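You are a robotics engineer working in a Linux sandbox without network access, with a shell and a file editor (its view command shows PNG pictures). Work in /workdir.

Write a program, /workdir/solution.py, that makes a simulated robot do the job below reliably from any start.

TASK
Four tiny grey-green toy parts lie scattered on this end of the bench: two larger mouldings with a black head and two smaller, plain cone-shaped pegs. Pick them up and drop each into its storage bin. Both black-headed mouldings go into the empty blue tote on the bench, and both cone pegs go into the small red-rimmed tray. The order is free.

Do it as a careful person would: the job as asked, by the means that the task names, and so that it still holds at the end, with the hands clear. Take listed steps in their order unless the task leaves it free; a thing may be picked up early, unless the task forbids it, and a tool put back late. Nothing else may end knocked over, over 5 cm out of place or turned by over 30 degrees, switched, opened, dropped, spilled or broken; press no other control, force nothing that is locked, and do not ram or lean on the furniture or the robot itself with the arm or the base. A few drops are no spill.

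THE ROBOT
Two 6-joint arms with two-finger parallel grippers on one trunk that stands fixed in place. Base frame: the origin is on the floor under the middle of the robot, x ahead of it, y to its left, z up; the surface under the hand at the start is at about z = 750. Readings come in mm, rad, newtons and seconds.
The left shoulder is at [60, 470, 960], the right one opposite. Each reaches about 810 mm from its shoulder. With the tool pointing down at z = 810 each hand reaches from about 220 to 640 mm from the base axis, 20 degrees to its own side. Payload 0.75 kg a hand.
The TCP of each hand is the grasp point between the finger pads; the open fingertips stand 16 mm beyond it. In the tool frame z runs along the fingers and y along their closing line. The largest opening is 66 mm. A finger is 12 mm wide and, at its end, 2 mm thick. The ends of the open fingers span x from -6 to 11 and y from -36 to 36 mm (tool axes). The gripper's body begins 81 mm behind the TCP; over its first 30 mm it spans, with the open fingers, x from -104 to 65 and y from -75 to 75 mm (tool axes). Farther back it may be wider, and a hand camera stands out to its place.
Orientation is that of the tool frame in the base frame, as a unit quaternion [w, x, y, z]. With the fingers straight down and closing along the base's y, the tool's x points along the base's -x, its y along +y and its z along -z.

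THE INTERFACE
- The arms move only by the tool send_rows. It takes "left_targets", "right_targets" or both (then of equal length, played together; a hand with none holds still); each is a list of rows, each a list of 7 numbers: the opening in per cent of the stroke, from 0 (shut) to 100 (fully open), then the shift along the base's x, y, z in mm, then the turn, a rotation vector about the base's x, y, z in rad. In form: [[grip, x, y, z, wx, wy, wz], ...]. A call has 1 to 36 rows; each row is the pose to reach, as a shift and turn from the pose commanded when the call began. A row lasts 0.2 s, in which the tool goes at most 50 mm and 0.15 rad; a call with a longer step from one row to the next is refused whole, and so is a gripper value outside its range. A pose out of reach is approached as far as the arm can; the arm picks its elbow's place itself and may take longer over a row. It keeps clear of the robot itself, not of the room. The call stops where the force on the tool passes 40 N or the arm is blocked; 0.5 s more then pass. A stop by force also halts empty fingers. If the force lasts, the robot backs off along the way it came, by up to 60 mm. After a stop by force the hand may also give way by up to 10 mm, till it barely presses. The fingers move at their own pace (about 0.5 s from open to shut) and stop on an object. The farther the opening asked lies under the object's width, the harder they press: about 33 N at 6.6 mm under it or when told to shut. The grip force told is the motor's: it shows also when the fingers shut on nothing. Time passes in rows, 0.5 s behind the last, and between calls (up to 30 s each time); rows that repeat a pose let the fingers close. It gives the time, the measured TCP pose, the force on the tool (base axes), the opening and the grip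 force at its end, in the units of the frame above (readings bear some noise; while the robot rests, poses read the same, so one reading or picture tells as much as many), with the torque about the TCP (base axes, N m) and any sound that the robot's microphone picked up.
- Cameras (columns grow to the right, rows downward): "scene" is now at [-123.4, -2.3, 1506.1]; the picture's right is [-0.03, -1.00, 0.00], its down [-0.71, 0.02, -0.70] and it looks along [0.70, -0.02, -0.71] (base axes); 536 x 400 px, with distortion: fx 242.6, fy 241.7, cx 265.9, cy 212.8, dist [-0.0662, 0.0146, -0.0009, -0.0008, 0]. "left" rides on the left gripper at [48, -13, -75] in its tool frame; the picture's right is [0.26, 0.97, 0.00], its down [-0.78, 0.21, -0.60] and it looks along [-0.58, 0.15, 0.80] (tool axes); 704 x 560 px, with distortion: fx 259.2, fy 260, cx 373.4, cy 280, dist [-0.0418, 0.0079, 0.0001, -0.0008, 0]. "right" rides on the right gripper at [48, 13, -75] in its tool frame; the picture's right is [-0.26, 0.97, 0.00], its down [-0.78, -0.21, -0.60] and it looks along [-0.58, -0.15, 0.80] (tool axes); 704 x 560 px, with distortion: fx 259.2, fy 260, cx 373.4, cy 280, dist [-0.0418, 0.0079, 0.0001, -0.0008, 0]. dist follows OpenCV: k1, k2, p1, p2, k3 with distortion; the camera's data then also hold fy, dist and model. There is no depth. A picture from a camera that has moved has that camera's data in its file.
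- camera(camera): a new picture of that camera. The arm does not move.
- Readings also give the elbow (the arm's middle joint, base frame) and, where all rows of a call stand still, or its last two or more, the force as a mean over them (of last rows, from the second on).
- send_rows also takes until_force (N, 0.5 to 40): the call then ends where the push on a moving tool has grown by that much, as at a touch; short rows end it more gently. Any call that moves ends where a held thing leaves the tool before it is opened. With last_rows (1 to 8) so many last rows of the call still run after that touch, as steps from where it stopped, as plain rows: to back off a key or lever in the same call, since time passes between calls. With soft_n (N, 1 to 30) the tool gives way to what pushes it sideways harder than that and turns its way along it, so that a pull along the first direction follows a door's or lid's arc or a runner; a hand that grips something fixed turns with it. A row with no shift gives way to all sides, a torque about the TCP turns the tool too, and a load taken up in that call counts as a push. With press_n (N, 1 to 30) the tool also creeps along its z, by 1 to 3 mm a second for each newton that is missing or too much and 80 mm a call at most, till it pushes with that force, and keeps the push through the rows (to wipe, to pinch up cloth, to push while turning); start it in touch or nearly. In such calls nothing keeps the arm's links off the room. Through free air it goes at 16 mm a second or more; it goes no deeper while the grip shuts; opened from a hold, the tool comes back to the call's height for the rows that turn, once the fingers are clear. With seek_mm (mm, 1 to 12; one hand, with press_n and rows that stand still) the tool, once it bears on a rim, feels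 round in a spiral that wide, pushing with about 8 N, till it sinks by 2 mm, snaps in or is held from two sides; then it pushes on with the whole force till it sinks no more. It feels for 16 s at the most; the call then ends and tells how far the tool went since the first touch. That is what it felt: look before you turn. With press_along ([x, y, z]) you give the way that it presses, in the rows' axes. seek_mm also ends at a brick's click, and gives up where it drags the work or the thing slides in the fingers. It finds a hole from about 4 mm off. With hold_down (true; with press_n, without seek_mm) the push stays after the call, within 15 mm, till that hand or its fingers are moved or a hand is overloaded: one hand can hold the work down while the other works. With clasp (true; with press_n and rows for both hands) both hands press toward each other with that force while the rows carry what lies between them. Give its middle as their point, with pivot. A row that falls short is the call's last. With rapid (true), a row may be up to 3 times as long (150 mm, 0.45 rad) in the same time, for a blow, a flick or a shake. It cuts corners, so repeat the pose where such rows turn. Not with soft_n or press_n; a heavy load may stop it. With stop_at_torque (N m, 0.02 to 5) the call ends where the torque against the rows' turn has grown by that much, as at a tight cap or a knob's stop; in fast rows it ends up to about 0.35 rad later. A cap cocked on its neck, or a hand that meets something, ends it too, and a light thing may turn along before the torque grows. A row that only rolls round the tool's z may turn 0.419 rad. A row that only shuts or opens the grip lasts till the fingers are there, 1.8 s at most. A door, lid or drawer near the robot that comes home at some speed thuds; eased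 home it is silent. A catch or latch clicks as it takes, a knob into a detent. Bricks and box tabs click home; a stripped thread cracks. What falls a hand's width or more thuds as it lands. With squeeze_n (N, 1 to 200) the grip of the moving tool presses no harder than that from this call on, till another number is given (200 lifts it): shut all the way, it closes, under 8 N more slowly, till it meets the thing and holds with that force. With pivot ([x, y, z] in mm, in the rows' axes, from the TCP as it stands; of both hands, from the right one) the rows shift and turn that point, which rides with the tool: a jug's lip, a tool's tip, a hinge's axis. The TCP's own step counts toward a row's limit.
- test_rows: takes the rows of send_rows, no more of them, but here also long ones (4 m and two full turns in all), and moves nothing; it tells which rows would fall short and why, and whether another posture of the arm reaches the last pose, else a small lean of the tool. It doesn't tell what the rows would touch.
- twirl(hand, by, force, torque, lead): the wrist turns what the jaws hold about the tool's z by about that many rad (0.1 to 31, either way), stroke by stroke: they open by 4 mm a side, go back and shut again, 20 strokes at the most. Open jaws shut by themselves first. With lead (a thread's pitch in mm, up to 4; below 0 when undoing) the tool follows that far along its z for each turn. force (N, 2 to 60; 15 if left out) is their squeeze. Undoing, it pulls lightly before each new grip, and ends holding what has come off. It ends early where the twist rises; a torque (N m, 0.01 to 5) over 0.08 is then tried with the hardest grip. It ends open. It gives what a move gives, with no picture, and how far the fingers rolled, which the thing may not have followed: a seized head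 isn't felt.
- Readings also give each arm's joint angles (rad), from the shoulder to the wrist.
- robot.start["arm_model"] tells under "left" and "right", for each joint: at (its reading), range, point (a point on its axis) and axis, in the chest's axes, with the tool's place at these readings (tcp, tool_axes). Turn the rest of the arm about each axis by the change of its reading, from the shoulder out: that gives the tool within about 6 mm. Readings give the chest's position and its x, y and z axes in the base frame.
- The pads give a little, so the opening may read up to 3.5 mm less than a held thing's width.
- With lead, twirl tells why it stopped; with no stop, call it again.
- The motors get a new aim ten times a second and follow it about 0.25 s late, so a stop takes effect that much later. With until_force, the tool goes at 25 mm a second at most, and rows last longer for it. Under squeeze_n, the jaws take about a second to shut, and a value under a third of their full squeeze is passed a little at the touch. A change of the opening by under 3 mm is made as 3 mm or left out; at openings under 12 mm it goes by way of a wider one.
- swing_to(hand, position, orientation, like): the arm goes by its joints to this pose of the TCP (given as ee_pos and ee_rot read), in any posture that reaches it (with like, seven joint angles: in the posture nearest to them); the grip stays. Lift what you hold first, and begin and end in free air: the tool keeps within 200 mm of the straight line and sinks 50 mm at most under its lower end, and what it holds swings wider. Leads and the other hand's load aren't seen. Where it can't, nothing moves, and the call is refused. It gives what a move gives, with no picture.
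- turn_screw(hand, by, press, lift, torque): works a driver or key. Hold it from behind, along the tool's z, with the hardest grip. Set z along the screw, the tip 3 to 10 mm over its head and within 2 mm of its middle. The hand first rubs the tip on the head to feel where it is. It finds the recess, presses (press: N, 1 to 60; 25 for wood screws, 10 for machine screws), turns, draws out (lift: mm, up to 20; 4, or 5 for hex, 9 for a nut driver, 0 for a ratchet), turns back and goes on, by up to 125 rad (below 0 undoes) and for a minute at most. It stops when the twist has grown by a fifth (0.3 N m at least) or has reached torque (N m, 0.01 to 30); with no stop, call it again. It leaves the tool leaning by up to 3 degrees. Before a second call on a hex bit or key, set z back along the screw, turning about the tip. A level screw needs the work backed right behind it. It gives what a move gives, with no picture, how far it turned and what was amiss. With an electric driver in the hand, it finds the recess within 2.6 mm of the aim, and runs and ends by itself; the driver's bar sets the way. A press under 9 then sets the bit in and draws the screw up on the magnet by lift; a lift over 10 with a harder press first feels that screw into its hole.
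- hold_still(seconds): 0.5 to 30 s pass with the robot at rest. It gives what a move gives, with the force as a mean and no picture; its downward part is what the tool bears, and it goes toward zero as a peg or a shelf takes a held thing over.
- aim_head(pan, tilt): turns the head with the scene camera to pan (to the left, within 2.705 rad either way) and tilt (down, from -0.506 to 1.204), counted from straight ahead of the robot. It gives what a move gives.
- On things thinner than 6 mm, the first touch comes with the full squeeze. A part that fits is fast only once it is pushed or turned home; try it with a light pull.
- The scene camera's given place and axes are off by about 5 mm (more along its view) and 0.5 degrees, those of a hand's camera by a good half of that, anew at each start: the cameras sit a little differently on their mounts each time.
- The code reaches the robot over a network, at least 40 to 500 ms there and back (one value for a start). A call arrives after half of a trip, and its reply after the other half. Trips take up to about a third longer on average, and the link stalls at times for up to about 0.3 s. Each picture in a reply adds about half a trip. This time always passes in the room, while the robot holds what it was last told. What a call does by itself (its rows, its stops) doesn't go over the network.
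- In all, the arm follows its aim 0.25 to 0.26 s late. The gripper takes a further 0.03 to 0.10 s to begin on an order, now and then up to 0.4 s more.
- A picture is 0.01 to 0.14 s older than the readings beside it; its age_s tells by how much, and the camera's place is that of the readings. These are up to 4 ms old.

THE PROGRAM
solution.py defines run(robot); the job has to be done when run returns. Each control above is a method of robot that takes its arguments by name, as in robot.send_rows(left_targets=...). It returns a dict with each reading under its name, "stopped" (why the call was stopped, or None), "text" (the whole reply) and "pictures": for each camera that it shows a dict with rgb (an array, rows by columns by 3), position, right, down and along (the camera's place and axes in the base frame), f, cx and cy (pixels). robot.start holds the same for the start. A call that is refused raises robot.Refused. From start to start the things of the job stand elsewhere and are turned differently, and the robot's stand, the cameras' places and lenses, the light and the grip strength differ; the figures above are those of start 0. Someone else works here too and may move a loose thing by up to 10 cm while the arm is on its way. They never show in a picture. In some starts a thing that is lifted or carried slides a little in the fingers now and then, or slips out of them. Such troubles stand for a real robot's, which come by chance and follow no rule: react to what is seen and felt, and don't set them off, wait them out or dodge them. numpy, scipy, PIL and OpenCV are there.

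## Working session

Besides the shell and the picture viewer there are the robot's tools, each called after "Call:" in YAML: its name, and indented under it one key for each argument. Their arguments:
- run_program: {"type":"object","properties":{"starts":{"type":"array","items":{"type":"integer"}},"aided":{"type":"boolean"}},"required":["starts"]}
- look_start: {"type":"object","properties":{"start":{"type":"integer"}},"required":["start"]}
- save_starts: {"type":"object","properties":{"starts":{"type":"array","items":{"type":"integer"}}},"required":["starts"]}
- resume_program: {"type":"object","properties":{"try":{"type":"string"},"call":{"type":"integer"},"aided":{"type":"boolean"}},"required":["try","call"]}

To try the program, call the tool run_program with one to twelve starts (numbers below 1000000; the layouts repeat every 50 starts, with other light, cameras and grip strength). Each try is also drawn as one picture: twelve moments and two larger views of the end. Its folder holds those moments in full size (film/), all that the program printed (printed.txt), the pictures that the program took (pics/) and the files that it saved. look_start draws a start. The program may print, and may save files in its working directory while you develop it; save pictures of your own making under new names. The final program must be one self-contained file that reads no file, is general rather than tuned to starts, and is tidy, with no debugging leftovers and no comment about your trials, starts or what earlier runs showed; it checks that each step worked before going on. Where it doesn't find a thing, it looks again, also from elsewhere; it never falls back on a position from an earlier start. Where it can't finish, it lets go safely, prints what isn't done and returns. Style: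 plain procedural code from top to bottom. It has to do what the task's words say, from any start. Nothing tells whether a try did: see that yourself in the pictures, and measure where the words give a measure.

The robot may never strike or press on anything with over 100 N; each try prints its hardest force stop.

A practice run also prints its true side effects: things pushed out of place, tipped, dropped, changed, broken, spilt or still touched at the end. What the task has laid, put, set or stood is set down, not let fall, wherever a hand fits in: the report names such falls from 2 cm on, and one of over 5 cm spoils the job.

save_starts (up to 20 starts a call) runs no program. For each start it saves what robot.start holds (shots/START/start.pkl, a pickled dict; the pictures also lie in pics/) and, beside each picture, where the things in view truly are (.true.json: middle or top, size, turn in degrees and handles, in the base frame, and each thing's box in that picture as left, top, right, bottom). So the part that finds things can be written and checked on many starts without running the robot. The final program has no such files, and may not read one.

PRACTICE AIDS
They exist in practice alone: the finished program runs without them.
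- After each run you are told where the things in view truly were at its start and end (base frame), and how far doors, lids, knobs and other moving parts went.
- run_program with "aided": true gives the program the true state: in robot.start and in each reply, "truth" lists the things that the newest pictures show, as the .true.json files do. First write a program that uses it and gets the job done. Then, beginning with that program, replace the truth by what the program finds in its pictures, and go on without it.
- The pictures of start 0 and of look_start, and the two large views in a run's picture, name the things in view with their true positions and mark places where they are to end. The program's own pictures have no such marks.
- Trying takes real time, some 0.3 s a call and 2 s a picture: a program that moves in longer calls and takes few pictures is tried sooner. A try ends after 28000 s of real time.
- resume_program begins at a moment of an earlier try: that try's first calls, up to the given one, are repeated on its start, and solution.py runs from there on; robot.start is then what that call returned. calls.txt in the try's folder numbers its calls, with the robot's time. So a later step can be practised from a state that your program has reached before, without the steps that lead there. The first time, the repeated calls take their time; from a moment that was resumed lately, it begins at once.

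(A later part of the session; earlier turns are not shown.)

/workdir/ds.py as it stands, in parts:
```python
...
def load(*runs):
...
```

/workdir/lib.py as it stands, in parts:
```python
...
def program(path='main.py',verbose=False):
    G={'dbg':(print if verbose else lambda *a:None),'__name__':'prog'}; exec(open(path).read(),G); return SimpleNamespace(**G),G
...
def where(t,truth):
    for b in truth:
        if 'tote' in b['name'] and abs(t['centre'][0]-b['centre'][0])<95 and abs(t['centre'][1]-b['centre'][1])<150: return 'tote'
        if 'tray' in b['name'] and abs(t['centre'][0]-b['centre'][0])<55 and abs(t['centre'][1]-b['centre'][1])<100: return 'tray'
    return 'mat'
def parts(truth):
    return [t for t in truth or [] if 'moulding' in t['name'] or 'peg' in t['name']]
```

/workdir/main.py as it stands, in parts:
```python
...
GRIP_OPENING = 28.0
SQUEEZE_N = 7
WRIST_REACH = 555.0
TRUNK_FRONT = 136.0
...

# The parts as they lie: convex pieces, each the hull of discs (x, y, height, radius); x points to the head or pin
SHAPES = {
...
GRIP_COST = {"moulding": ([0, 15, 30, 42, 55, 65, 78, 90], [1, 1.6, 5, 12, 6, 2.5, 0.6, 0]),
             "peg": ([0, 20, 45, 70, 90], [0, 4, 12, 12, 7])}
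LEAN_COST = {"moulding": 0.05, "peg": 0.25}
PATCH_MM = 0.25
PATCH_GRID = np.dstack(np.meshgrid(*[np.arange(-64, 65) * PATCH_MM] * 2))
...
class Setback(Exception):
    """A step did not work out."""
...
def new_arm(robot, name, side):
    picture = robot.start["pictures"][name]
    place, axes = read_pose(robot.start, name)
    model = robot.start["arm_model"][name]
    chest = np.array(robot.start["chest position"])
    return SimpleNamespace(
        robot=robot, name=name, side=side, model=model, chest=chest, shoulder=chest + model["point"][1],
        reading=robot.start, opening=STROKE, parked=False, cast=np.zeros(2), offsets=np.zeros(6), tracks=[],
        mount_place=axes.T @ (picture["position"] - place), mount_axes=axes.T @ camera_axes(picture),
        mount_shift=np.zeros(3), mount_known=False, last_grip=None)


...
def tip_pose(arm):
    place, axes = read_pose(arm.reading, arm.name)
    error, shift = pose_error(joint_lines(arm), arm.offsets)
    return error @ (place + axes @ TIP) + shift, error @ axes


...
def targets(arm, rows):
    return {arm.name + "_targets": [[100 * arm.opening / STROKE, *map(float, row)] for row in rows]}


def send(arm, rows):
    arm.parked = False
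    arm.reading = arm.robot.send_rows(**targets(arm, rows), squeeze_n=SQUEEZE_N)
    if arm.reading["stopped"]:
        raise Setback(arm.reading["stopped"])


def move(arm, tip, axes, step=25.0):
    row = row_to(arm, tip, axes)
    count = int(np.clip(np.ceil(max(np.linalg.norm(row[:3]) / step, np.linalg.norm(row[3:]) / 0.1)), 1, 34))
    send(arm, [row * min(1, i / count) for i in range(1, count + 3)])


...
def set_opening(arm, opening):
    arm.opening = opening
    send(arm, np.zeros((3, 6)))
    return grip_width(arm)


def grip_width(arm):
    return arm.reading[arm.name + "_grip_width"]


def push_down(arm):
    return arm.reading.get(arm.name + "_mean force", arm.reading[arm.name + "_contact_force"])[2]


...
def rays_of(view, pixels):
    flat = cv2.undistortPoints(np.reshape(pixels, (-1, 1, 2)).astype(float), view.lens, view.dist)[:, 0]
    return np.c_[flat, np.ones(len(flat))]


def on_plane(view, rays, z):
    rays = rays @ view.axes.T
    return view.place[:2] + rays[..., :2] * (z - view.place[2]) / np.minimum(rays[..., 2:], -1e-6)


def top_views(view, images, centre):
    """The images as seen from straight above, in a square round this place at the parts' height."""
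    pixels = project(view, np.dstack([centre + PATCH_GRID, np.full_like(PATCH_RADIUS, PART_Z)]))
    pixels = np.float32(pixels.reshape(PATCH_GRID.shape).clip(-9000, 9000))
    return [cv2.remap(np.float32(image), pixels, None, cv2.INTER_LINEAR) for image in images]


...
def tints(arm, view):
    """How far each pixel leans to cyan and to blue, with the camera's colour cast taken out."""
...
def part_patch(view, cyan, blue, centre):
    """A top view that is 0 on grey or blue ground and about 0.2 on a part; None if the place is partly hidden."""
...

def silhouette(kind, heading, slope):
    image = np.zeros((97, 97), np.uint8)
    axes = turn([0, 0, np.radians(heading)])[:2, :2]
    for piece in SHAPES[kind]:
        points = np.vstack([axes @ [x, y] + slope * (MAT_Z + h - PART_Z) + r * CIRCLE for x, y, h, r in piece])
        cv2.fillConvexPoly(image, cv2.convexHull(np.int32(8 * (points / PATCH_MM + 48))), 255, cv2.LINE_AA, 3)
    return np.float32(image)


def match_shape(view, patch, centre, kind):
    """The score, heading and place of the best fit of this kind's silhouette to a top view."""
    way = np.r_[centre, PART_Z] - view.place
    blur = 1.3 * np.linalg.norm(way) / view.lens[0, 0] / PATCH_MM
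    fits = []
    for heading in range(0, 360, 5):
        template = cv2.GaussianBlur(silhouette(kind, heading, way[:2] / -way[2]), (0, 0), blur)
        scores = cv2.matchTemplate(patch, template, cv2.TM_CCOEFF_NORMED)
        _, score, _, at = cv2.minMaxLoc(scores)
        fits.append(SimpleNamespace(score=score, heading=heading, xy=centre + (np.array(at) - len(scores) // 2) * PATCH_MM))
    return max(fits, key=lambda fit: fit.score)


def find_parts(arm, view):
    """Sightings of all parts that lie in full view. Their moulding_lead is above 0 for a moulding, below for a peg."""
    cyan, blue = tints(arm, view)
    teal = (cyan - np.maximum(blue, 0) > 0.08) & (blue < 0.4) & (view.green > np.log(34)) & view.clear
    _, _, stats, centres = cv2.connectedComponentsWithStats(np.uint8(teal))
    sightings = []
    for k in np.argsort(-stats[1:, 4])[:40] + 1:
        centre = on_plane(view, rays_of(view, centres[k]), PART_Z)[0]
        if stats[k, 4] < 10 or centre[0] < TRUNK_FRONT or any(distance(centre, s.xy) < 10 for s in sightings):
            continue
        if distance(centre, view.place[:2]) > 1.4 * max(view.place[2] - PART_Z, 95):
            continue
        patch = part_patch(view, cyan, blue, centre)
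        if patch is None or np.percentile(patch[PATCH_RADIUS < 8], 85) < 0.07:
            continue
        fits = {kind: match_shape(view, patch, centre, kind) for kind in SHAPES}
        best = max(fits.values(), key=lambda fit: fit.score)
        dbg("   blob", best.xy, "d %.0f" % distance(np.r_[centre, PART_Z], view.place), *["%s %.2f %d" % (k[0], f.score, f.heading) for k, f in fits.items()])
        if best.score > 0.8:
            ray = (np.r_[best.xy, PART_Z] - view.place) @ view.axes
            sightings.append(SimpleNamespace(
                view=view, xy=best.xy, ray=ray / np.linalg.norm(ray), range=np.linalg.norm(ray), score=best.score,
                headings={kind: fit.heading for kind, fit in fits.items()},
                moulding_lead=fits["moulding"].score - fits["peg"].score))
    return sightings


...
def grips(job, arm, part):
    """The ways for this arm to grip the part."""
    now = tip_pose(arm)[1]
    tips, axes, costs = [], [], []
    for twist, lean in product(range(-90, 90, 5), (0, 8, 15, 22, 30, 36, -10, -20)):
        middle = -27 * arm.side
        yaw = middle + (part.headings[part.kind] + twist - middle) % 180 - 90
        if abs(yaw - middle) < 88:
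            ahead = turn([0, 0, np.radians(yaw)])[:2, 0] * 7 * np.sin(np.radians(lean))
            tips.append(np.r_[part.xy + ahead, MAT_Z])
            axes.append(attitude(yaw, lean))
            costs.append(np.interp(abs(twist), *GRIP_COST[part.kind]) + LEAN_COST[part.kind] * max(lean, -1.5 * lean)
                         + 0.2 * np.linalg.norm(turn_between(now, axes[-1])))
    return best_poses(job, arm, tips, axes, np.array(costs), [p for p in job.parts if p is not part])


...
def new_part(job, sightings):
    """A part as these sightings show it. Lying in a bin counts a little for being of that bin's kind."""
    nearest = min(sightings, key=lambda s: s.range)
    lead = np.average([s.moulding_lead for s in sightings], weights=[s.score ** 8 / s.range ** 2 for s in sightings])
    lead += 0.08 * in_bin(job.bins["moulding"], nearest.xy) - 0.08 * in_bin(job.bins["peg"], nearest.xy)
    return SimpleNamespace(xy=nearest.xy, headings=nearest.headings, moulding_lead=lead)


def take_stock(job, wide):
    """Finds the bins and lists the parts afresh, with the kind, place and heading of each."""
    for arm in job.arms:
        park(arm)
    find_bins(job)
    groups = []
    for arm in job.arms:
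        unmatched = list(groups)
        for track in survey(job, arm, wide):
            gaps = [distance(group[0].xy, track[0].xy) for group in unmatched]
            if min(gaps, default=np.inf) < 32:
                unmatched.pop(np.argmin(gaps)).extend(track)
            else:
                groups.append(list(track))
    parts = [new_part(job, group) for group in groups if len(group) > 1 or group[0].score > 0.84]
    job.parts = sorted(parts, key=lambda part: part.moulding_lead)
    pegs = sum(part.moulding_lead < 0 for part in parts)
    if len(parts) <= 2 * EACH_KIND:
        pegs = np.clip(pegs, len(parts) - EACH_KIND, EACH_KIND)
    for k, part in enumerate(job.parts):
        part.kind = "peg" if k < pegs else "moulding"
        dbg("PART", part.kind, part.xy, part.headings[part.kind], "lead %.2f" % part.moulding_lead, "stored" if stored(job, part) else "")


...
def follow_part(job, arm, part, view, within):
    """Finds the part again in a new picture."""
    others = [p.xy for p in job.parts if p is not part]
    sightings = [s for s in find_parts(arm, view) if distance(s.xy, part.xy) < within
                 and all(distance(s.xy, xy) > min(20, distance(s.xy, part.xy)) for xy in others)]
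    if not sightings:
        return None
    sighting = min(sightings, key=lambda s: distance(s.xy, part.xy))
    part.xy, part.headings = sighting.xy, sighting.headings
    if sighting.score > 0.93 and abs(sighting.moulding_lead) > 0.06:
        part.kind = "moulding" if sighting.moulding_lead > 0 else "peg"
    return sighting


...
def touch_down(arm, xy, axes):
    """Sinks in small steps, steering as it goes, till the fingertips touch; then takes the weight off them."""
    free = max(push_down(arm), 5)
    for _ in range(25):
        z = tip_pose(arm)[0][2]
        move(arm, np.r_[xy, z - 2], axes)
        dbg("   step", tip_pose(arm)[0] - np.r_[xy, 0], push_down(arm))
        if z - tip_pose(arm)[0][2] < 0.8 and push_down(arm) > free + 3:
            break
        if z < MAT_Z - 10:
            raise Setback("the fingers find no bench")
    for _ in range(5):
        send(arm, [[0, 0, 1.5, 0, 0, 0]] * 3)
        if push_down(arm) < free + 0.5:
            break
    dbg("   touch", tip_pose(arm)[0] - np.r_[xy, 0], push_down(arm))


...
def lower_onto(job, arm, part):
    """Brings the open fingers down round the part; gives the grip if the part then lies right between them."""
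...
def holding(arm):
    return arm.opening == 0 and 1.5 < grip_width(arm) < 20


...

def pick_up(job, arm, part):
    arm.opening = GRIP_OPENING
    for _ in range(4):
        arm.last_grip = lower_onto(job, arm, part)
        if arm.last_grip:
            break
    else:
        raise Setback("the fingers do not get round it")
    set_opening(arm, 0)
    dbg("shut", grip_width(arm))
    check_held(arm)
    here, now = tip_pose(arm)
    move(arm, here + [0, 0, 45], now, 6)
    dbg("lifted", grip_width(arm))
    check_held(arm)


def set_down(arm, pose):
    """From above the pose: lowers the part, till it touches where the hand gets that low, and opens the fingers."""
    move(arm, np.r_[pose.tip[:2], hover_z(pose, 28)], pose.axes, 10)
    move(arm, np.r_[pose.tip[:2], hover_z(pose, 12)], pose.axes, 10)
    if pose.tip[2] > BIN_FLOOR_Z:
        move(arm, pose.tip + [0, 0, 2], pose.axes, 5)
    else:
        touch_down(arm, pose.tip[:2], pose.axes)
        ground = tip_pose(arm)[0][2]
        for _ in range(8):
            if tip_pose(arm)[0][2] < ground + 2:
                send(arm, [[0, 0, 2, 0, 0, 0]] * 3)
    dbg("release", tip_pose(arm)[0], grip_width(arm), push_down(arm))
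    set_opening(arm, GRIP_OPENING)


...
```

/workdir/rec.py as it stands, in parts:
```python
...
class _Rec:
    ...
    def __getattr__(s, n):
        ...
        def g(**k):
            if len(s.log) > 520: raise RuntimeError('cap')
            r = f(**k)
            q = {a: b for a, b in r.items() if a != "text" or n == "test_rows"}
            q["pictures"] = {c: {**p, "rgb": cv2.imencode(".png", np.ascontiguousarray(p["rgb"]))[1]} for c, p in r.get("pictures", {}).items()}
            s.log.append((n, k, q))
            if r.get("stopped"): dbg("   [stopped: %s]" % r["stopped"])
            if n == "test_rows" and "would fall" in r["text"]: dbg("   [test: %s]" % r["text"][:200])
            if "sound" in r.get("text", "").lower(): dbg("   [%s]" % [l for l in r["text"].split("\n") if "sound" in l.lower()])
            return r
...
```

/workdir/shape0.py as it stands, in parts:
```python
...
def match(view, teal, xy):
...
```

```bash
cd /workdir && cat > t13.py <<'EOF'
# labelled patches for pegs in odd attitudes
from lib import *
import collections
M,G=program()
arm=SimpleNamespace(cast=np.zeros(2)); P=[]
for v in ds.load('runs/012_start0','runs/012_start23'):
    cyan,blue=M.tints(arm,v)
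    teal=(cyan-np.maximum(blue,0)>0.08)&(blue<0.4)&(v.green>np.log(34))&v.clear
    n,lab,st,cen=cv2.connectedComponentsWithStats(np.uint8(teal))
    if n<2: continue
    xy=M.on_plane(v,M.rays_of(v,cen[1:]),M.PART_Z); area=st[1:,4]
    ps=parts(v.truth)
    for t in ps:
        if t['centre'][2]>765 or t['centre'][2]<740: continue
        d=np.linalg.norm(xy-t['centre'][:2],axis=1); ok=(d<24)&(area>=8)
        if not ok.any(): continue
        k=np.argmax(area*ok); c=xy[k]
        if np.linalg.norm(c-v.place[:2])>1.4*max(v.place[2]-M.PART_Z,95): continue
        m=M.part_patch(v,cyan,blue,c)
        if m is None: continue
        near=min([np.linalg.norm(np.subtract(u['centre'],t['centre'])) for u in ps if u is not t]+[99])
        rgb=np.dstack(M.top_views(v,[v.rgb[...,i] for i in range(3)],c))
        P.append(SimpleNamespace(run=v.run,call=v.call,kind='moulding' if 'mould' in t['name'] else 'peg',where=where(t,v.truth),t=t,near=near,c=c,place=v.place,lens=v.lens,m=m,rgb=rgb,range=np.linalg.norm(np.r_[c,M.PART_Z]-v.place)))
pickle.dump(P,open('patches2.pkl','wb'))
print(collections.Counter((p.kind,p.where,p.t['tilt']//10*10) for p in P))
S=[p for p in P if p.kind=='peg' and p.t['tilt']>120]
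print(collections.Counter((p.run,tuple(p.t['centre']),p.t['yaw'],p.t['tilt'],tuple(p.t['size'])) for p in S))
T=[]
for p in S[::max(1,len(S)//24)][:24]:
    im=np.hstack([np.uint8(p.rgb[...,::-1]),cv2.cvtColor(np.uint8(p.m*1100),cv2.COLOR_GRAY2BGR)]); im=cv2.resize(im,None,fx=1.3,fy=1.3)
    cv2.putText(im,'%d y%d r%d'%(p.call,p.t['yaw'],p.range),(3,14),0,0.45,(0,255,255)); T.append(im)
while len(T)%4: T.append(T[0]*0)
cv2.imwrite('v.png',np.vstack([np.hstack(T[i:i+4]) for i in range(0,len(T),4)]))
EOF
time python3 t13.py
```

```text
Counter({('peg', 'mat', 80): 287, ('peg', 'mat', 180): 174, ('moulding', 'mat', 0): 44, ('peg', 'mat', 70): 6})
Counter({('runs/012_start23', (346.0, 309.0, 760.0), 165.0, 180, (11.0, 6.0, 13.0)): 59, ('runs/012_start23', (345.0, 295.0, 760.0), 162.0, 180, (11.0, 6.0, 13.0)): 42, ('runs/012_start0', (301.0, 281.0, 760.0), 35.0, 180, (11.0, 6.0, 13.0)): 39, ('runs/012_start23', (341.0, 303.0, 760.0), -178.0, 180, (11.0, 6.0, 13.0)): 20, ('runs/012_start23', (357.0, 307.0, 760.0), 165.0, 180, (11.0, 6.0, 13.0)): 8, ('runs/012_start23', (355.0, 307.0, 760.0), 165.0, 180, (11.0, 6.0, 13.0)): 6})
real	0m8.187s
user	0m8.178s
sys	0m0.436s
```

View /workdir/v.png

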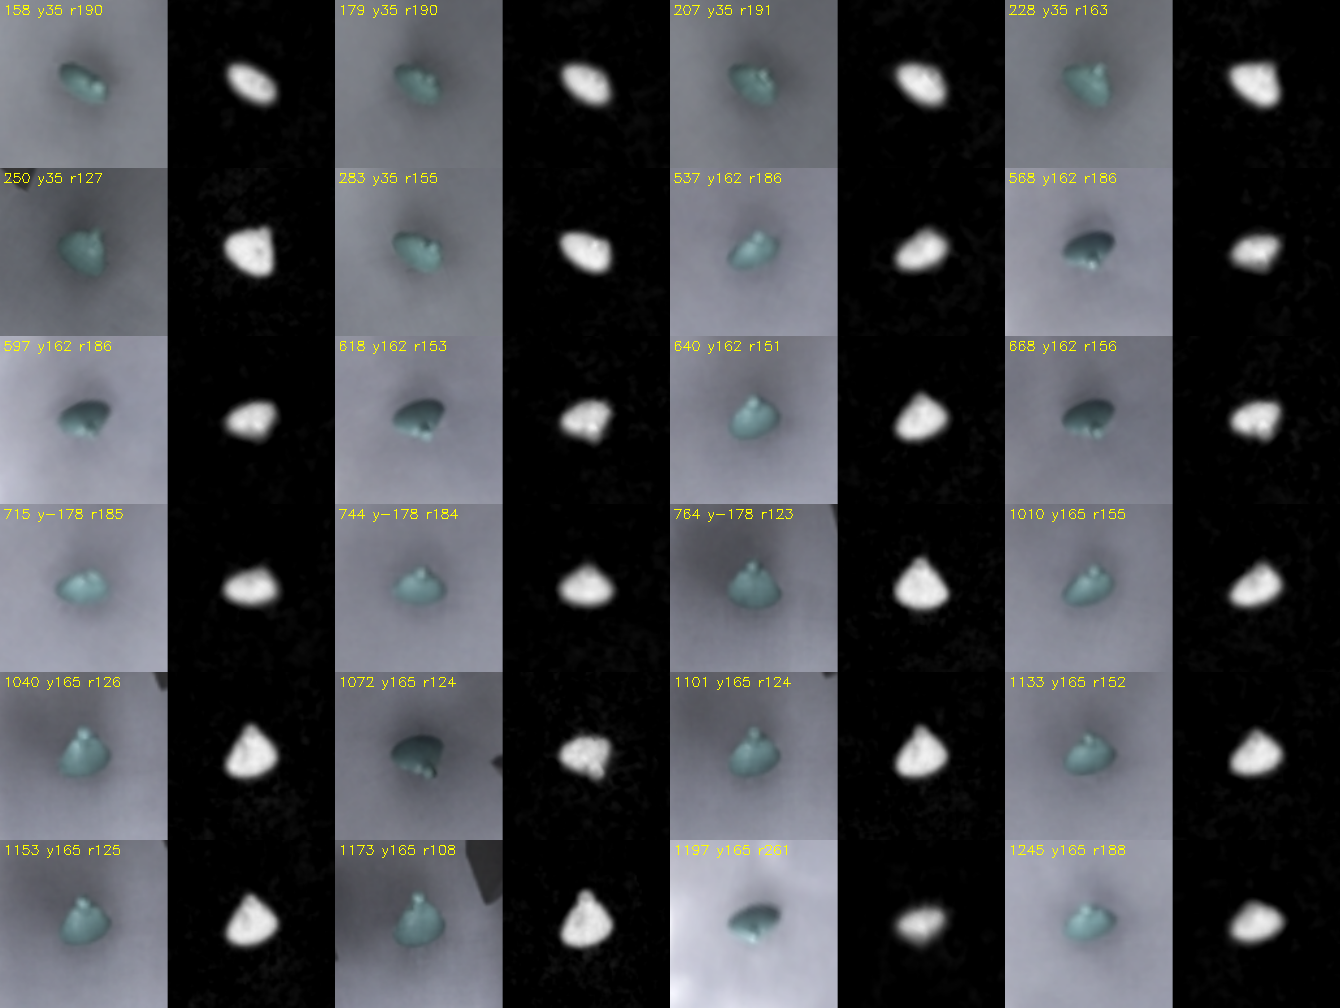

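```bash
cd /workdir && cat > t14.py <<'EOF'
from lib import *
cv2.setNumThreads(1)
M,G=program()
P=pickle.load(open('patches2.pkl','rb'))
def shape(q):
    r0,y0,h0,r1,y1,h1,r2,h2,rp,hp,xp=q
    return [[(0,s*y0,h0,r0) for s in (1,-1)]+[(0,s*y1,h1,r1) for s in (1,-1)]+[(0,0,h2,r2)],[(0,0,h2,rp),(0,0,hp,rp)]]
Q=[2.4,3.2,0.5,3,1,1.5,1.6,9,0.9,12.5,0]
def score(p,kind,h):
    way=np.r_[p.c,M.PART_Z]-p.place; blur=1.3*np.linalg.norm(way)/p.lens[0,0]/0.25
    t=cv2.GaussianBlur(M.silhouette(kind,h,way[:2]/-way[2]),(0,0),blur)
    return cv2.matchTemplate(p.m,t,cv2.TM_CCOEFF_NORMED).max()
L=[p for p in P if p.kind=='peg' and p.t['tilt']>120 and p.near>22][::2]
q=np.array(Q,float); kind='standing'
for it in range(2):
    G['SHAPES'][kind]=shape(q)
    for p in L:
        hs=np.arange(0,180,4); s=[score(p,kind,h) for h in hs]; p.h=hs[np.argmax(s)]; p.s=max(s)
    print('mean',np.mean([p.s for p in L]),np.percentile([p.s for p in L],[0,10,50]),'head err',np.percentile([(p.h-p.t['yaw'])%180-90 for p in L],[0,10,50,90,100]),flush=True)
    def f(x):
        G['SHAPES'][kind]=shape(x)
        return -np.mean([max(score(p,kind,p.h),0.85) for p in L])+2e-4*np.sum((x-Q)**2)
    x=q.copy(); fx=f(x)
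    for step in (0.5,0.25,0.12):
        for rep in range(2):
            for i in range(len(x)-1):
                for sg in (1,-1):
                    y=x.copy(); y[i]+=sg*step; fy=f(y)
                    if fy<fx: x,fx=y,fy; break
    q=x; print(fx,x.round(2).tolist(),flush=True)
G['SHAPES'][kind]=shape(q)
import collections
R=collections.defaultdict(list)
for p in P[::2]:
    if p.near<22: continue
    s={k:max(score(p,k,h) for h in range(0,360 if k!='standing' else 180,10)) for k in G['SHAPES']}
    R[(p.kind,p.t['tilt']>120,int(p.range>200))].append([s['moulding'],s['peg'],s['standing'],s['standing']-s['peg']])
np.set_printoptions(precision=3,suppress=True)
for k in sorted(R): print(k,len(R[k])); print(np.percentile(R[k],[0,10,50,90,100],axis=0).T)
EOF
time python3 t14.py
```

```text
mean 0.97478145 [0.94879174 0.96197097 0.97818434] head err [-16.  -8.  -1.   4.  13.]
-0.9900951659455871 [1.78, 3.2, 0.51, 2.88, 0.99, 0.88, 1.6, 9.37, 0.9, 12.88, 0.0]
mean 0.9907787 [0.97342622 0.98431416 0.99248636] head err [-8. -4. -1.  3.  7.]
-0.9907867542347717 [1.78, 3.2, 0.51, 2.76, 1.11, 0.64, 1.6, 9.37, 0.9, 12.88, 0.0]
('moulding', False, 1) 21
[[ 0.877  0.954  0.982  0.989  0.994]
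 [ 0.784  0.846  0.87   0.903  0.918]
 [ 0.729  0.754  0.789  0.813  0.918]
 [-0.148 -0.135 -0.075 -0.028  0.027]]
('peg', False, 0) 119
[[ 0.78   0.791  0.839  0.875  0.893]
 [ 0.968  0.982  0.988  0.992  0.997]
 [ 0.751  0.825  0.864  0.894  0.916]
 [-0.228 -0.158 -0.126 -0.09  -0.076]]
('peg', False, 1) 28
[[ 0.855  0.863  0.895  0.913  0.93 ]
 [ 0.973  0.985  0.993  0.995  0.996]
 [ 0.86   0.884  0.896  0.912  0.928]
 [-0.131 -0.111 -0.095 -0.08  -0.06 ]]
('peg', True, 0) 86
[[0.655 0.674 0.709 0.744 0.791]
 [0.816 0.85  0.887 0.926 0.959]
 [0.977 0.984 0.992 0.995 0.996]
 [0.019 0.062 0.106 0.137 0.171]]
('peg', True, 1) 2
[[0.687 0.688 0.696 0.703 0.704]
 [0.831 0.835 0.849 0.862 0.866]
 [0.975 0.976 0.979 0.982 0.983]
 [0.117 0.12  0.131 0.141 0.144]]
real	0m38.626s
user	0m38.710s
sys	0m0.084s
```

```bash
cd /workdir && python3 - <<'EOF'
import pickle,numpy as np,re
np.set_printoptions(precision=1,suppress=True,linewidth=220)
for run in ('runs/012_start0','runs/012_start23','runs/011_start5','runs/011_start23'):
    L=pickle.load(open(run+'/log.pkl','rb')); tr=open(run+'/trace.txt').read().split('\n')
    c=0
    for l in tr:
        m=re.match(r'\s*(\d+) release',l)
        if not m: continue
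        i=int(m.group(1)); name='left' if 'left_targets' in L[i][1] else 'right'
        s=[]
        for j in range(i-12,i+2):
            n,k,r=L[j]
            if n!='send_rows': continue
            s.append('%+.1f:%.1f/%.1f'%(k[name+'_targets'][-1][3],r[name+'_ee_pos'][2]-L[i][2][name+'_ee_pos'][2],r.get(name+'_mean force',r[name+'_contact_force'])[2]))
        c+=1
        if c<=5: print(run[5:],i,name[0],*s)
EOF
cat runs/012_start0/printed.txt | head; python3 - <<'EOF'
import pickle
L=pickle.load(open('/workdir/runs/012_start0/log.pkl','rb'))
print([k for k in L[40][2]])
EOF
```

```text
012_start0 67 l -1.9:1.5/5.7 -2.0:0.0/5.5 -2.0:-1.4/4.3 -2.0:-2.3/6.2 -2.1:-2.8/13.8 +1.5:-2.8/12.6 +1.5:-2.8/6.2 +1.5:-2.9/-0.1 +2.0:-2.6/-3.5 +2.0:-2.6/-7.1 +2.0:-2.4/-9.0 +2.0:-1.4/-10.0 +2.0:0.0/-10.1 +0.0:0.2/-9.1
012_start0 112 l -2.0:1.7/5.7 -1.9:0.7/6.4 -2.0:-1.3/6.0 -2.0:-2.6/8.0 -2.0:-2.7/17.7 +1.5:-2.7/16.0 +1.5:-2.7/9.0 +1.5:-2.6/2.0 +2.0:-2.5/-1.6 +2.0:-2.7/-4.3 +2.0:-2.3/-7.1 +2.0:-1.7/-10.3 +2.0:0.0/-10.3 +0.0:0.4/-9.3
012_start0 155 l -2.0:2.4/5.5 -2.0:-0.2/5.6 -2.0:-1.8/5.5 -2.0:-2.2/5.7 -2.0:-3.0/9.5 +1.5:-3.0/6.0 +1.5:-3.0/2.2 +2.0:-3.0/-0.7 +2.0:-2.9/-3.0 +2.0:-2.5/-5.3 +2.0:-2.3/-8.3 +2.0:-2.1/-9.1 +2.0:0.0/-9.9 +0.0:0.2/-9.3
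012_start0 317 l -2.1:4.9/5.3 -2.0:3.6/5.3 -2.0:2.1/6.1 -2.0:0.8/6.5 -2.1:-2.0/5.8 -2.0:-2.4/10.9 +1.5:-2.4/9.4 +1.5:-2.2/3.7 +2.0:-2.2/-2.2 +2.0:-2.2/-4.5 +2.0:-2.0/-5.7 +2.0:-2.0/-8.2 +2.0:0.0/-9.4 +0.0:0.2/-9.0
012_start0 363 l -2.0:-0.9/5.2 -2.0:-2.3/7.6 -2.0:-4.6/7.2 -2.0:-4.7/12.4 +1.5:-4.6/8.3 +1.5:-4.7/4.5 +2.0:-4.4/0.6 +2.0:-4.4/-2.2 +2.0:-4.4/-4.3 +2.0:-4.1/-6.7 +2.0:-4.0/-8.9 +2.0:-3.1/-9.9 +2.0:0.0/-10.1 +0.0:0.2/-9.0
012_start23 95 l -2.0:0.5/5.1 -2.0:-2.4/5.0 -2.0:-4.2/5.6 -2.0:-4.1/10.7 +1.5:-4.1/9.6 +1.5:-4.1/5.3 +2.0:-4.1/0.7 +2.0:-3.9/-2.8 +2.0:-4.0/-4.7 +2.0:-3.8/-6.0 +2.0:-3.4/-8.3 +2.0:-2.2/-9.2 +2.0:0.0/-9.4 +0.0:0.1/0.9
012_start23 143 l -2.0:-1.6/5.5 -2.0:-1.8/4.8 -2.0:-2.7/6.2 -2.0:-2.7/8.9 +1.5:-2.7/7.2 +1.5:-2.7/4.6 +2.0:-2.6/3.4 +2.0:-2.7/-0.8 +2.0:-2.7/-3.3 +2.0:-2.6/-5.5 +2.0:-2.6/-7.3 +2.0:-2.2/-9.1 +2.0:0.0/-9.5 +0.0:0.1/1.3
012_start23 215 l -2.0:1.6/4.4 -2.0:-0.1/5.5 -2.0:-2.8/5.3 -2.0:-2.8/6.5 -2.0:-2.9/10.4 +1.5:-2.9/6.8 +1.5:-2.9/3.0 +2.0:-2.9/-1.0 +2.0:-3.3/-3.1 +2.0:-3.3/-5.8 +2.0:-3.1/-8.1 +2.0:-2.1/-9.3 +2.0:0.0/-9.4 +0.0:0.0/-0.1
012_start23 261 l -2.0:-0.7/5.5 -2.0:-1.8/5.4 -2.0:-3.4/5.5 -2.0:-3.5/9.6 +1.5:-3.5/5.8 +1.5:-3.4/3.6 +2.0:-3.5/1.6 +2.0:-3.4/-2.0 +2.0:-3.4/-3.7 +2.0:-3.4/-5.2 +2.0:-3.4/-7.4 +2.0:-1.9/-9.0 +2.0:0.0/-9.2 +0.0:0.1/1.1
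012_start23 363 l -2.0:-1.1/5.5 -2.0:-2.4/4.0 -2.0:-3.2/6.3 -2.0:-3.2/12.0 +1.5:-3.2/8.1 +1.5:-3.2/4.1 +2.0:-3.3/1.6 +2.0:-3.0/-1.1 +2.0:-2.9/-3.3 +2.0:-2.8/-5.7 +2.0:-2.9/-8.6 +2.0:-1.3/-9.4 +2.0:0.0/-9.6 +0.0:0.0/-0.1
011_start5 66 l -2.0:9.9/3.6 -2.0:9.6/4.7 -2.0:7.9/5.6 -2.0:5.5/4.7 -2.0:2.2/4.4 -2.0:0.9/4.7 -2.0:-0.1/4.2 -2.0:-0.2/6.9 -2.0:-0.2/8.9 +1.5:-0.2/8.1 +1.5:-0.2/6.8 +1.5:-0.1/4.8 +2.5:0.0/2.2 +0.0:0.0/2.9
011_start5 117 l -2.0:11.5/5.3 -2.0:7.8/3.1 -2.0:4.8/3.5 -2.0:4.4/4.6 -2.0:1.2/4.0 -2.0:0.1/4.8 -2.0:0.0/7.7 -2.0:0.0/10.3 +1.5:-0.1/9.0 +1.5:-0.1/7.7 +1.5:-0.1/6.4 +1.5:-0.1/4.0 +2.5:0.0/0.8 +0.0:0.0/0.8
011_start5 173 r -1.9:10.3/3.8 -2.0:8.6/3.9 -2.0:7.0/4.2 -2.0:5.9/3.6 -2.0:5.2/3.6 -2.0:4.2/4.4 -2.0:2.0/4.0 -2.0:0.1/5.2 -2.0:-0.3/9.8 +1.5:-0.2/8.9 +1.5:-0.1/6.1 +1.5:-0.1/4.2 +2.5:0.0/1.7 +0.0:0.1/1.3
011_start5 225 r -37.2:9.5/3.8 -1.9:7.2/3.7 -2.0:6.6/4.3 -2.0:6.0/4.0 -2.1:4.7/3.2 -2.0:2.4/4.0 -2.0:0.8/5.0 -1.9:0.0/7.3 -2.0:-0.2/8.4 +1.5:-0.1/7.3 +1.5:0.0/6.1 +1.5:0.0/4.6 +2.5:0.0/2.5 +0.0:0.1/3.0
011_start23 117 r +0.0:-21.7/5.5 +45.0:-4.8/-8.3 +85.6:81.3/-8.7 -4.6:95.9/-1.8 -11.6:65.1/-0.3 +19.6:81.5/-2.6 -49.3:54.4/3.3 -38.1:21.4/4.8 -18.5:0.0/4.4 +0.0:-0.1/4.1
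011_start23 228 l -2.0:4.7/4.0 -2.0:2.4/4.4 -2.0:0.1/3.7 -2.0:0.1/5.9 -2.0:0.1/6.9 -2.0:0.0/7.9 -2.0:0.0/8.3 -2.0:0.0/9.2 +1.5:0.1/8.6 +1.5:-0.1/7.2 +1.5:-0.1/6.5 +1.5:0.2/5.5 +2.5:0.0/4.2 +0.0:0.1/0.8
['stopped', 'clock', 'left_ee_pos', 'left_ee_rot', 'left_contact_force', 'left_mean force', 'left_torque', 'left_grip_width', 'left_finger_force', 'left_joint angles', 'left_elbow', 'right_ee_pos', 'right_ee_rot', 'right_contact_force', 'right_mean force', 'right_torque', 'right_grip_width', 'right_finger_force', 'right_joint angles', 'right_elbow', "left joints allow a turn about the tool's z of", 'chest position', 'chest axes', 'head pan, tilt', 'truth', 'pictures']
```

```bash
cd /workdir && cp main.py main_v11.py && python3 - <<'EOF'
s=open('main.py').read()
def rep(a,b,n=1):
    global s
    assert s.count(a)==n,(a,s.count(a))
    s=s.replace(a,b)
a=s.index('# The parts as they lie'); b=s.index('PATCH_MM = 0.25')
s=s[:a]+'''# The ways a part can rest. pieces: convex pieces, each the hull of discs (x, y, height, radius).
# twist_cost: how poor a grip is, by the angle between the closing line and the shape's x. lean_cost: per degree.
# shut: the opening to ask for, under its least width. widest: its greatest width. squeeze: in N.
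SHAPES = [
    SimpleNamespace(  # flat, x toward the head
        kind="moulding", shut=8.5, widest=18.5, squeeze=4, lean_cost=0.05,
        twist_cost=([0, 15, 30, 42, 55, 65, 78, 90], [1, 1.6, 5, 12, 6, 2.5, 0.6, 0]),
        pieces=[[(x, y, height, r) for x, y, r in ((-4.8, 0, 3.7), (-0.9, 2.8, 3.3), (-0.9, -2.8, 3.3))
                 for height in (0.4, 4.4)], [(4.9, 0, 3.6, 2.8), (4.9, 0, 6.5, 2.8)]]),
    SimpleNamespace(  # lying, x toward the pin
        kind="peg", shut=7.5, widest=14.5, squeeze=2, lean_cost=0.25,
        twist_cost=([0, 20, 45, 70, 90], [0, 4, 12, 12, 7]),
        pieces=[[(-5.8, 4.6, 2.6, 0.9), (-5.8, -4.6, 2.6, 0.9), (-5.5, 0, 6, 0.9), (-6.2, 0, 0.6, 0.9),
                 (1.7, 1.5, 1.9, 0.9), (1.7, -1.5, 1.9, 0.9)], [(1.7, 0, 1.9, 0.9), (5.6, 0, 1.6, 0.9)]]),
    SimpleNamespace(  # standing on its oval base, x across the flat sides
        kind="peg", shut=3.0, widest=11.5, squeeze=2, lean_cost=0.15,
        twist_cost=([0, 10, 25, 90], [0, 1, 12, 25]),
        pieces=[[(0, 3.2, 0.5, 1.8), (0, -3.2, 0.5, 1.8), (0, 1.1, 0.6, 2.8), (0, -1.1, 0.6, 2.8), (0, 0, 9.4, 1.6)],
                [(0, 0, 9.4, 0.9), (0, 0, 12.9, 0.9)]]),
]
'''+s[b:]
rep('SQUEEZE_N = 7\n','OPEN_SQUEEZE = 7\n')
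rep('''mount_shift=np.zeros(3), mount_known=False, last_grip=None)''','''mount_shift=np.zeros(3), mount_known=False, last_grip=None, shape=None)''')
rep('''    arm.reading = arm.robot.send_rows(**targets(arm, rows), squeeze_n=SQUEEZE_N)''','''    squeeze = arm.shape.squeeze if arm.opening < GRIP_OPENING else OPEN_SQUEEZE
    arm.reading = arm.robot.send_rows(**targets(arm, rows), squeeze_n=squeeze)''')
rep('''    send(arm, np.zeros((3, 6)))
    return grip_width(arm)
''','''    send(arm, np.zeros((3, 6)))


def ease_up(arm, step):
    send(arm, [[0, 0, step, 0, 0, 0]] * 3)
''')
rep('def silhouette(kind, heading, slope):','def silhouette(shape, heading, slope):')
rep('for piece in SHAPES[kind]:','for piece in shape.pieces:')
rep('''def match_shape(view, patch, centre, kind):
    """The score, heading and place of the best fit of this kind's silhouette to a top view."""''','''def match_shape(view, patch, centre, shape):
    """The score, heading and place of the best fit of this shape's silhouette to a top view."""''')
rep('silhouette(kind, heading, way','silhouette(shape, heading, way')
rep('''        fits.append(SimpleNamespace(score=score, heading=heading, xy=centre + (np.array(at) - len(scores) // 2) * PATCH_MM))
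    return max(fits, key=lambda fit: fit.score)
''','''        xy = centre + (np.array(at) - len(scores) // 2) * PATCH_MM
        fits.append(SimpleNamespace(shape=shape, score=score, heading=heading, xy=xy))
    return best_fit(fits)


def best_fit(fits, kind=None):
    return max((fit for fit in fits if kind in (None, fit.shape.kind)), key=lambda fit: fit.score)
''')
rep('''        fits = {kind: match_shape(view, patch, centre, kind) for kind in SHAPES}
        best = max(fits.values(), key=lambda fit: fit.score)
''','''        fits = [match_shape(view, patch, centre, shape) for shape in SHAPES]
        best = best_fit(fits)
''')
rep('''*["%s %.2f %d" % (k[0], f.score, f.heading) for k, f in fits.items()])''','''*["%s %.2f %d" % (k, f.score, f.heading) for k, f in zip("mps", fits)])''')
rep('''                headings={kind: fit.heading for kind, fit in fits.items()},
                moulding_lead=fits["moulding"].score - fits["peg"].score))''','''                fits=fits, moulding_lead=best_fit(fits, "moulding").score - best_fit(fits, "peg").score))''')
rep('''    now = tip_pose(arm)[1]
    tips, axes, costs = [], [], []
    for twist, lean in product(range(-90, 90, 5), (0, 8, 15, 22, 30, 36, -10, -20)):
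        middle = -27 * arm.side
        yaw = middle + (part.headings[part.kind] + twist - middle) % 180 - 90''','''    now, fit, middle = tip_pose(arm)[1], best_fit(part.fits, part.kind), -27 * arm.side
    tips, axes, costs = [], [], []
    for twist, lean in product(range(-90, 90, 5), (0, 8, 15, 22, 30, 36, -10, -20)):
        yaw = middle + (fit.heading + twist - middle) % 180 - 90''')
rep('''np.interp(abs(twist), *GRIP_COST[part.kind]) + LEAN_COST[part.kind] * max(lean, -1.5 * lean)''','''np.interp(abs(twist), *fit.shape.twist_cost) + fit.shape.lean_cost * max(lean, -1.5 * lean)''')
rep('headings=nearest.headings, moulding_lead=lead','fits=nearest.fits, moulding_lead=lead')
rep('part.headings[part.kind], "lead','best_fit(part.fits, part.kind).heading, "lead')
rep('part.xy, part.headings = sighting.xy, sighting.headings','part.xy, part.fits = sighting.xy, sighting.fits')
rep('''    for _ in range(5):
        send(arm, [[0, 0, 1.5, 0, 0, 0]] * 3)
        if push_down(arm) < free + 0.5:
            break
''','''    for _ in range(10):
        ease_up(arm, 1.5)
        if push_down(arm) < free - 3.5:
            break
''')
rep('''    return arm.opening == 0 and 1.5 < grip_width(arm) < 20''','''    return arm.opening < GRIP_OPENING and arm.opening + 1 < grip_width(arm) < 20''')
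a=s.index('def pick_up(job'); b=s.index('def set_down(')
s=s[:a]+'''def close_on(arm, shape):
    """Shuts the fingers gently, easing them up while they still drag on the mat."""
    arm.shape = shape
    set_opening(arm, shape.shut)
    dbg("shut", grip_width(arm), push_down(arm))
    for _ in range(5):
        if grip_width(arm) > shape.widest:
            ease_up(arm, 1.5)
            dbg("eased", grip_width(arm), push_down(arm))


def pick_up(job, arm, part):
    arm.opening = GRIP_OPENING
    for _ in range(5):
        arm.last_grip = lower_onto(job, arm, part)
        if arm.last_grip:
            close_on(arm, best_fit(part.fits, part.kind).shape)
        if holding(arm):
            here, now = tip_pose(arm)
            move(arm, here + [0, 0, 45], now, 6)
            dbg("lifted", grip_width(arm))
        if holding(arm):
            return
        set_opening(arm, GRIP_OPENING)
    raise Setback("the fingers get no hold of it")


'''+s[b:]
rep('''        for _ in range(8):
            if tip_pose(arm)[0][2] < ground + 2:
                send(arm, [[0, 0, 2, 0, 0, 0]] * 3)''','''        for _ in range(8):
            if tip_pose(arm)[0][2] < ground + 2:
                ease_up(arm, 2)''')
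open('main.py','w').write(s)
EOF
sed -i 's/if len(s.log) > 520/if len(s.log) > 900/' rec.py; cat main.py rec.py > solution.py; python3 -c "
import ast;ast.parse(open('/workdir/solution.py').read())"; grep -n "headings\|SQUEEZE_N\|GRIP_COST" main.py
```

```text
(no output)
```

Call:
run_program:
  starts: [0,23,4,17]
  aided: true

```text
start 0: the program ran to its end; ended at 556 s after 321 calls; force stops 0; side effects: none; picture: runs/013_start0/film.png
truly, at the start (base frame, mm): black-headed moulding middle [416.0, 101.0, 757.0], turned -11.0 degrees; empty blue tote middle [526.0, -79.0, 786.0], turned -90.0 degrees; black-headed moulding middle [385.0, -114.0, 757.0], turned -48.0 degrees; cone peg middle [323.0, 180.0, 755.0], turned -90.0 degrees; small red tray middle [501.0, 213.0, 763.0], turned -90.0 degrees; cone peg middle [308.0, 254.0, 755.0], turned -20.0 degrees; red stop button of the right fume booth middle [458.0, 548.0, 985.0], slid to -0.0 (shut 0.0, open 4.0); green start button of the right fume booth middle [458.0, 554.0, 898.0], slid to -0.0 (shut 0.0, open 4.0); fan speed knob of the right fume booth middle [455.0, 548.0, 820.0], turned to 0.0 degrees (shut 0.0, open 120.0)
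truly, at the end (base frame, mm): black-headed moulding middle [490.0, 1.0, 760.0], turned -34.0 degrees; empty blue tote middle [522.0, -80.0, 786.0], turned -90.0 degrees; black-headed moulding middle [561.0, -85.0, 759.0], turned -4.0 degrees; cone peg middle [487.0, 182.0, 758.0], turned 7.0 degrees; small red tray middle [491.0, 218.0, 763.0], turned -92.0 degrees; cone peg middle [482.0, 224.0, 763.0], turned -13.0 degrees; fan speed knob of the right fume booth middle [455.0, 548.0, 820.0], turned to 0.0 degrees (shut 0.0, open 120.0)
truly, parts that move: red stop button of the right fume booth slides from 0 (shut) to 4 (open) mm: -0 at the start, -0 to -0 on the way, -0 at the end; green start button of the right fume booth slides from 0 (shut) to 4 (open) mm: -0 at the start, -0 to -0 on the way, -0 at the end; fan speed knob of the right fume booth turns from 0 (shut) to 120 (open) degrees: 0 at the start, 0 to 0 on the way, 0 at the end
Done: 2 of 2 mouldings seen in the tote.
Done: 2 of 2 pegs seen in the tray.

start 23: the program ran to its end; ended at 378 s after 288 calls; force stops 0; side effects: none; picture: runs/013_start23/film.png
truly, at the start (base frame, mm): black-headed moulding middle [439.0, -86.0, 757.0], turned -55.0 degrees; empty blue tote middle [576.0, -29.0, 786.0], turned -90.0 degrees; black-headed moulding middle [321.0, -13.0, 757.0], turned 85.0 degrees; cone peg middle [373.0, 230.0, 755.0], turned -90.0 degrees; small red tray middle [551.0, 263.0, 763.0], turned -90.0 degrees; cone peg middle [358.0, 304.0, 755.0], turned -20.0 degrees
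truly, at the end (base frame, mm): empty blue tote middle [576.0, -29.0, 786.0], turned -90.0 degrees; cone peg middle [541.0, 235.0, 758.0], turned -4.0 degrees; small red tray middle [542.0, 269.0, 763.0], turned -92.0 degrees; cone peg middle [536.0, 286.0, 758.0], turned -6.0 degrees; fan speed knob of the right fume booth middle [505.0, 598.0, 820.0], turned to 0.0 degrees (shut 0.0, open 120.0)
truly, parts that move: red stop button of the right fume booth slides from 0 (shut) to 4 (open) mm: -0 at the start, -0 to -0 on the way, -0 at the end; green start button of the right fume booth slides from 0 (shut) to 4 (open) mm: -0 at the start, -0 to -0 on the way, -0 at the end; fan speed knob of the right fume booth turns from 0 (shut) to 120 (open) degrees: 0 at the start, 0 to 0 on the way, 0 at the end
Done: 2 of 2 mouldings seen in the tote.
Done: 2 of 2 pegs seen in the tray.

start 4: the program ran to its end; ended at 432 s after 333 calls; force stops 0; side effects: none; picture: runs/013_start4/film.png
truly, at the start (base frame, mm): black-headed moulding middle [334.0, -71.0, 757.0], turned 146.0 degrees; empty blue tote middle [576.0, -79.0, 786.0], turned -90.0 degrees; black-headed moulding middle [445.0, -64.0, 757.0], turned -3.0 degrees; cone peg middle [373.0, 180.0, 755.0], turned -90.0 degrees; small red tray middle [551.0, 212.0, 763.0], turned -90.0 degrees; cone peg middle [358.0, 254.0, 755.0], turned -20.0 degrees; red stop button of the right fume booth middle [508.0, 548.0, 985.0], slid to -0.0 (shut 0.0, open 4.0); green start button of the right fume booth middle [508.0, 554.0, 898.0], slid to -0.0 (shut 0.0, open 4.0); fan speed knob of the right fume booth middle [505.0, 548.0, 820.0], turned to 0.0 degrees (shut 0.0, open 120.0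)
truly, at the end (base frame, mm): empty blue tote middle [570.0, -77.0, 786.0], turned -90.0 degrees; black-headed moulding middle [613.0, -124.0, 759.0], turned 1.0 degrees; cone peg middle [545.0, 180.0, 758.0], turned -1.0 degrees; small red tray middle [534.0, 221.0, 763.0], turned -91.0 degrees; cone peg middle [537.0, 229.0, 759.0], turned -36.0 degrees; green start button of the right fume booth middle [508.0, 554.0, 898.0], slid to -0.0 (shut 0.0, open 4.0); fan speed knob of the right fume booth middle [505.0, 548.0, 820.0], turned to 0.0 degrees (shut 0.0, open 120.0)
truly, parts that move: red stop button of the right fume booth slides from 0 (shut) to 4 (open) mm: -0 at the start, -0 to -0 on the way, -0 at the end; green start button of the right fume booth slides from 0 (shut) to 4 (open) mm: -0 at the start, -0 to -0 on the way, -0 at the end; fan speed knob of the right fume booth turns from 0 (shut) to 120 (open) degrees: 0 at the start, 0 to 0 on the way, 0 at the end
Done: 2 of 2 mouldings seen in the tote.
Done: 2 of 2 pegs seen in the tray.

start 17: the program ran to its end; ended at 398 s after 294 calls; force stops 0; side effects: none; picture: runs/013_start17/film.png
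truly, at the start (base frame, mm): black-headed moulding middle [323.0, 93.0, 757.0], turned 58.0 degrees; empty blue tote middle [526.0, -29.0, 786.0], turned -90.0 degrees; black-headed moulding middle [379.0, -1.0, 757.0], turned -9.0 degrees; cone peg middle [323.0, 230.0, 755.0], turned -90.0 degrees; small red tray middle [501.0, 262.0, 763.0], turned -90.0 degrees; cone peg middle [308.0, 304.0, 755.0], turned -20.0 degrees; red stop button of the right fume booth middle [458.0, 598.0, 985.0], slid to -0.0 (shut 0.0, open 4.0); green start button of the right fume booth middle [458.0, 604.0, 898.0], slid to -0.0 (shut 0.0, open 4.0); fan speed knob of the right fume booth middle [455.0, 598.0, 820.0], turned to 0.0 degrees (shut 0.0, open 120.0)
truly, at the end (base frame, mm): empty blue tote middle [526.0, -29.0, 786.0], turned -90.0 degrees; black-headed moulding middle [530.0, -43.0, 759.0], turned 88.0 degrees; cone peg middle [492.0, 230.0, 758.0], turned -5.0 degrees; small red tray middle [502.0, 263.0, 763.0], turned -91.0 degrees; cone peg middle [499.0, 262.0, 758.0], turned -8.0 degrees; green start button of the right fume booth middle [458.0, 604.0, 898.0], slid to -0.0 (shut 0.0, open 4.0); fan speed knob of the right fume booth middle [455.0, 598.0, 820.0], turned to 0.0 degrees (shut 0.0, open 120.0)
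truly, parts that move: red stop button of the right fume booth slides from 0 (shut) to 4 (open) mm: -0 at the start, -0 to -0 on the way, -0 at the end; green start button of the right fume booth slides from 0 (shut) to 4 (open) mm: -0 at the start, -0 to -0 on the way, -0 at the end; fan speed knob of the right fume booth turns from 0 (shut) to 120 (open) degrees: 0 at the start, 0 to 0 on the way, 0 at the end
Done: 2 of 2 mouldings seen in the tote.
Done: 2 of 2 pegs seen in the tray.
```

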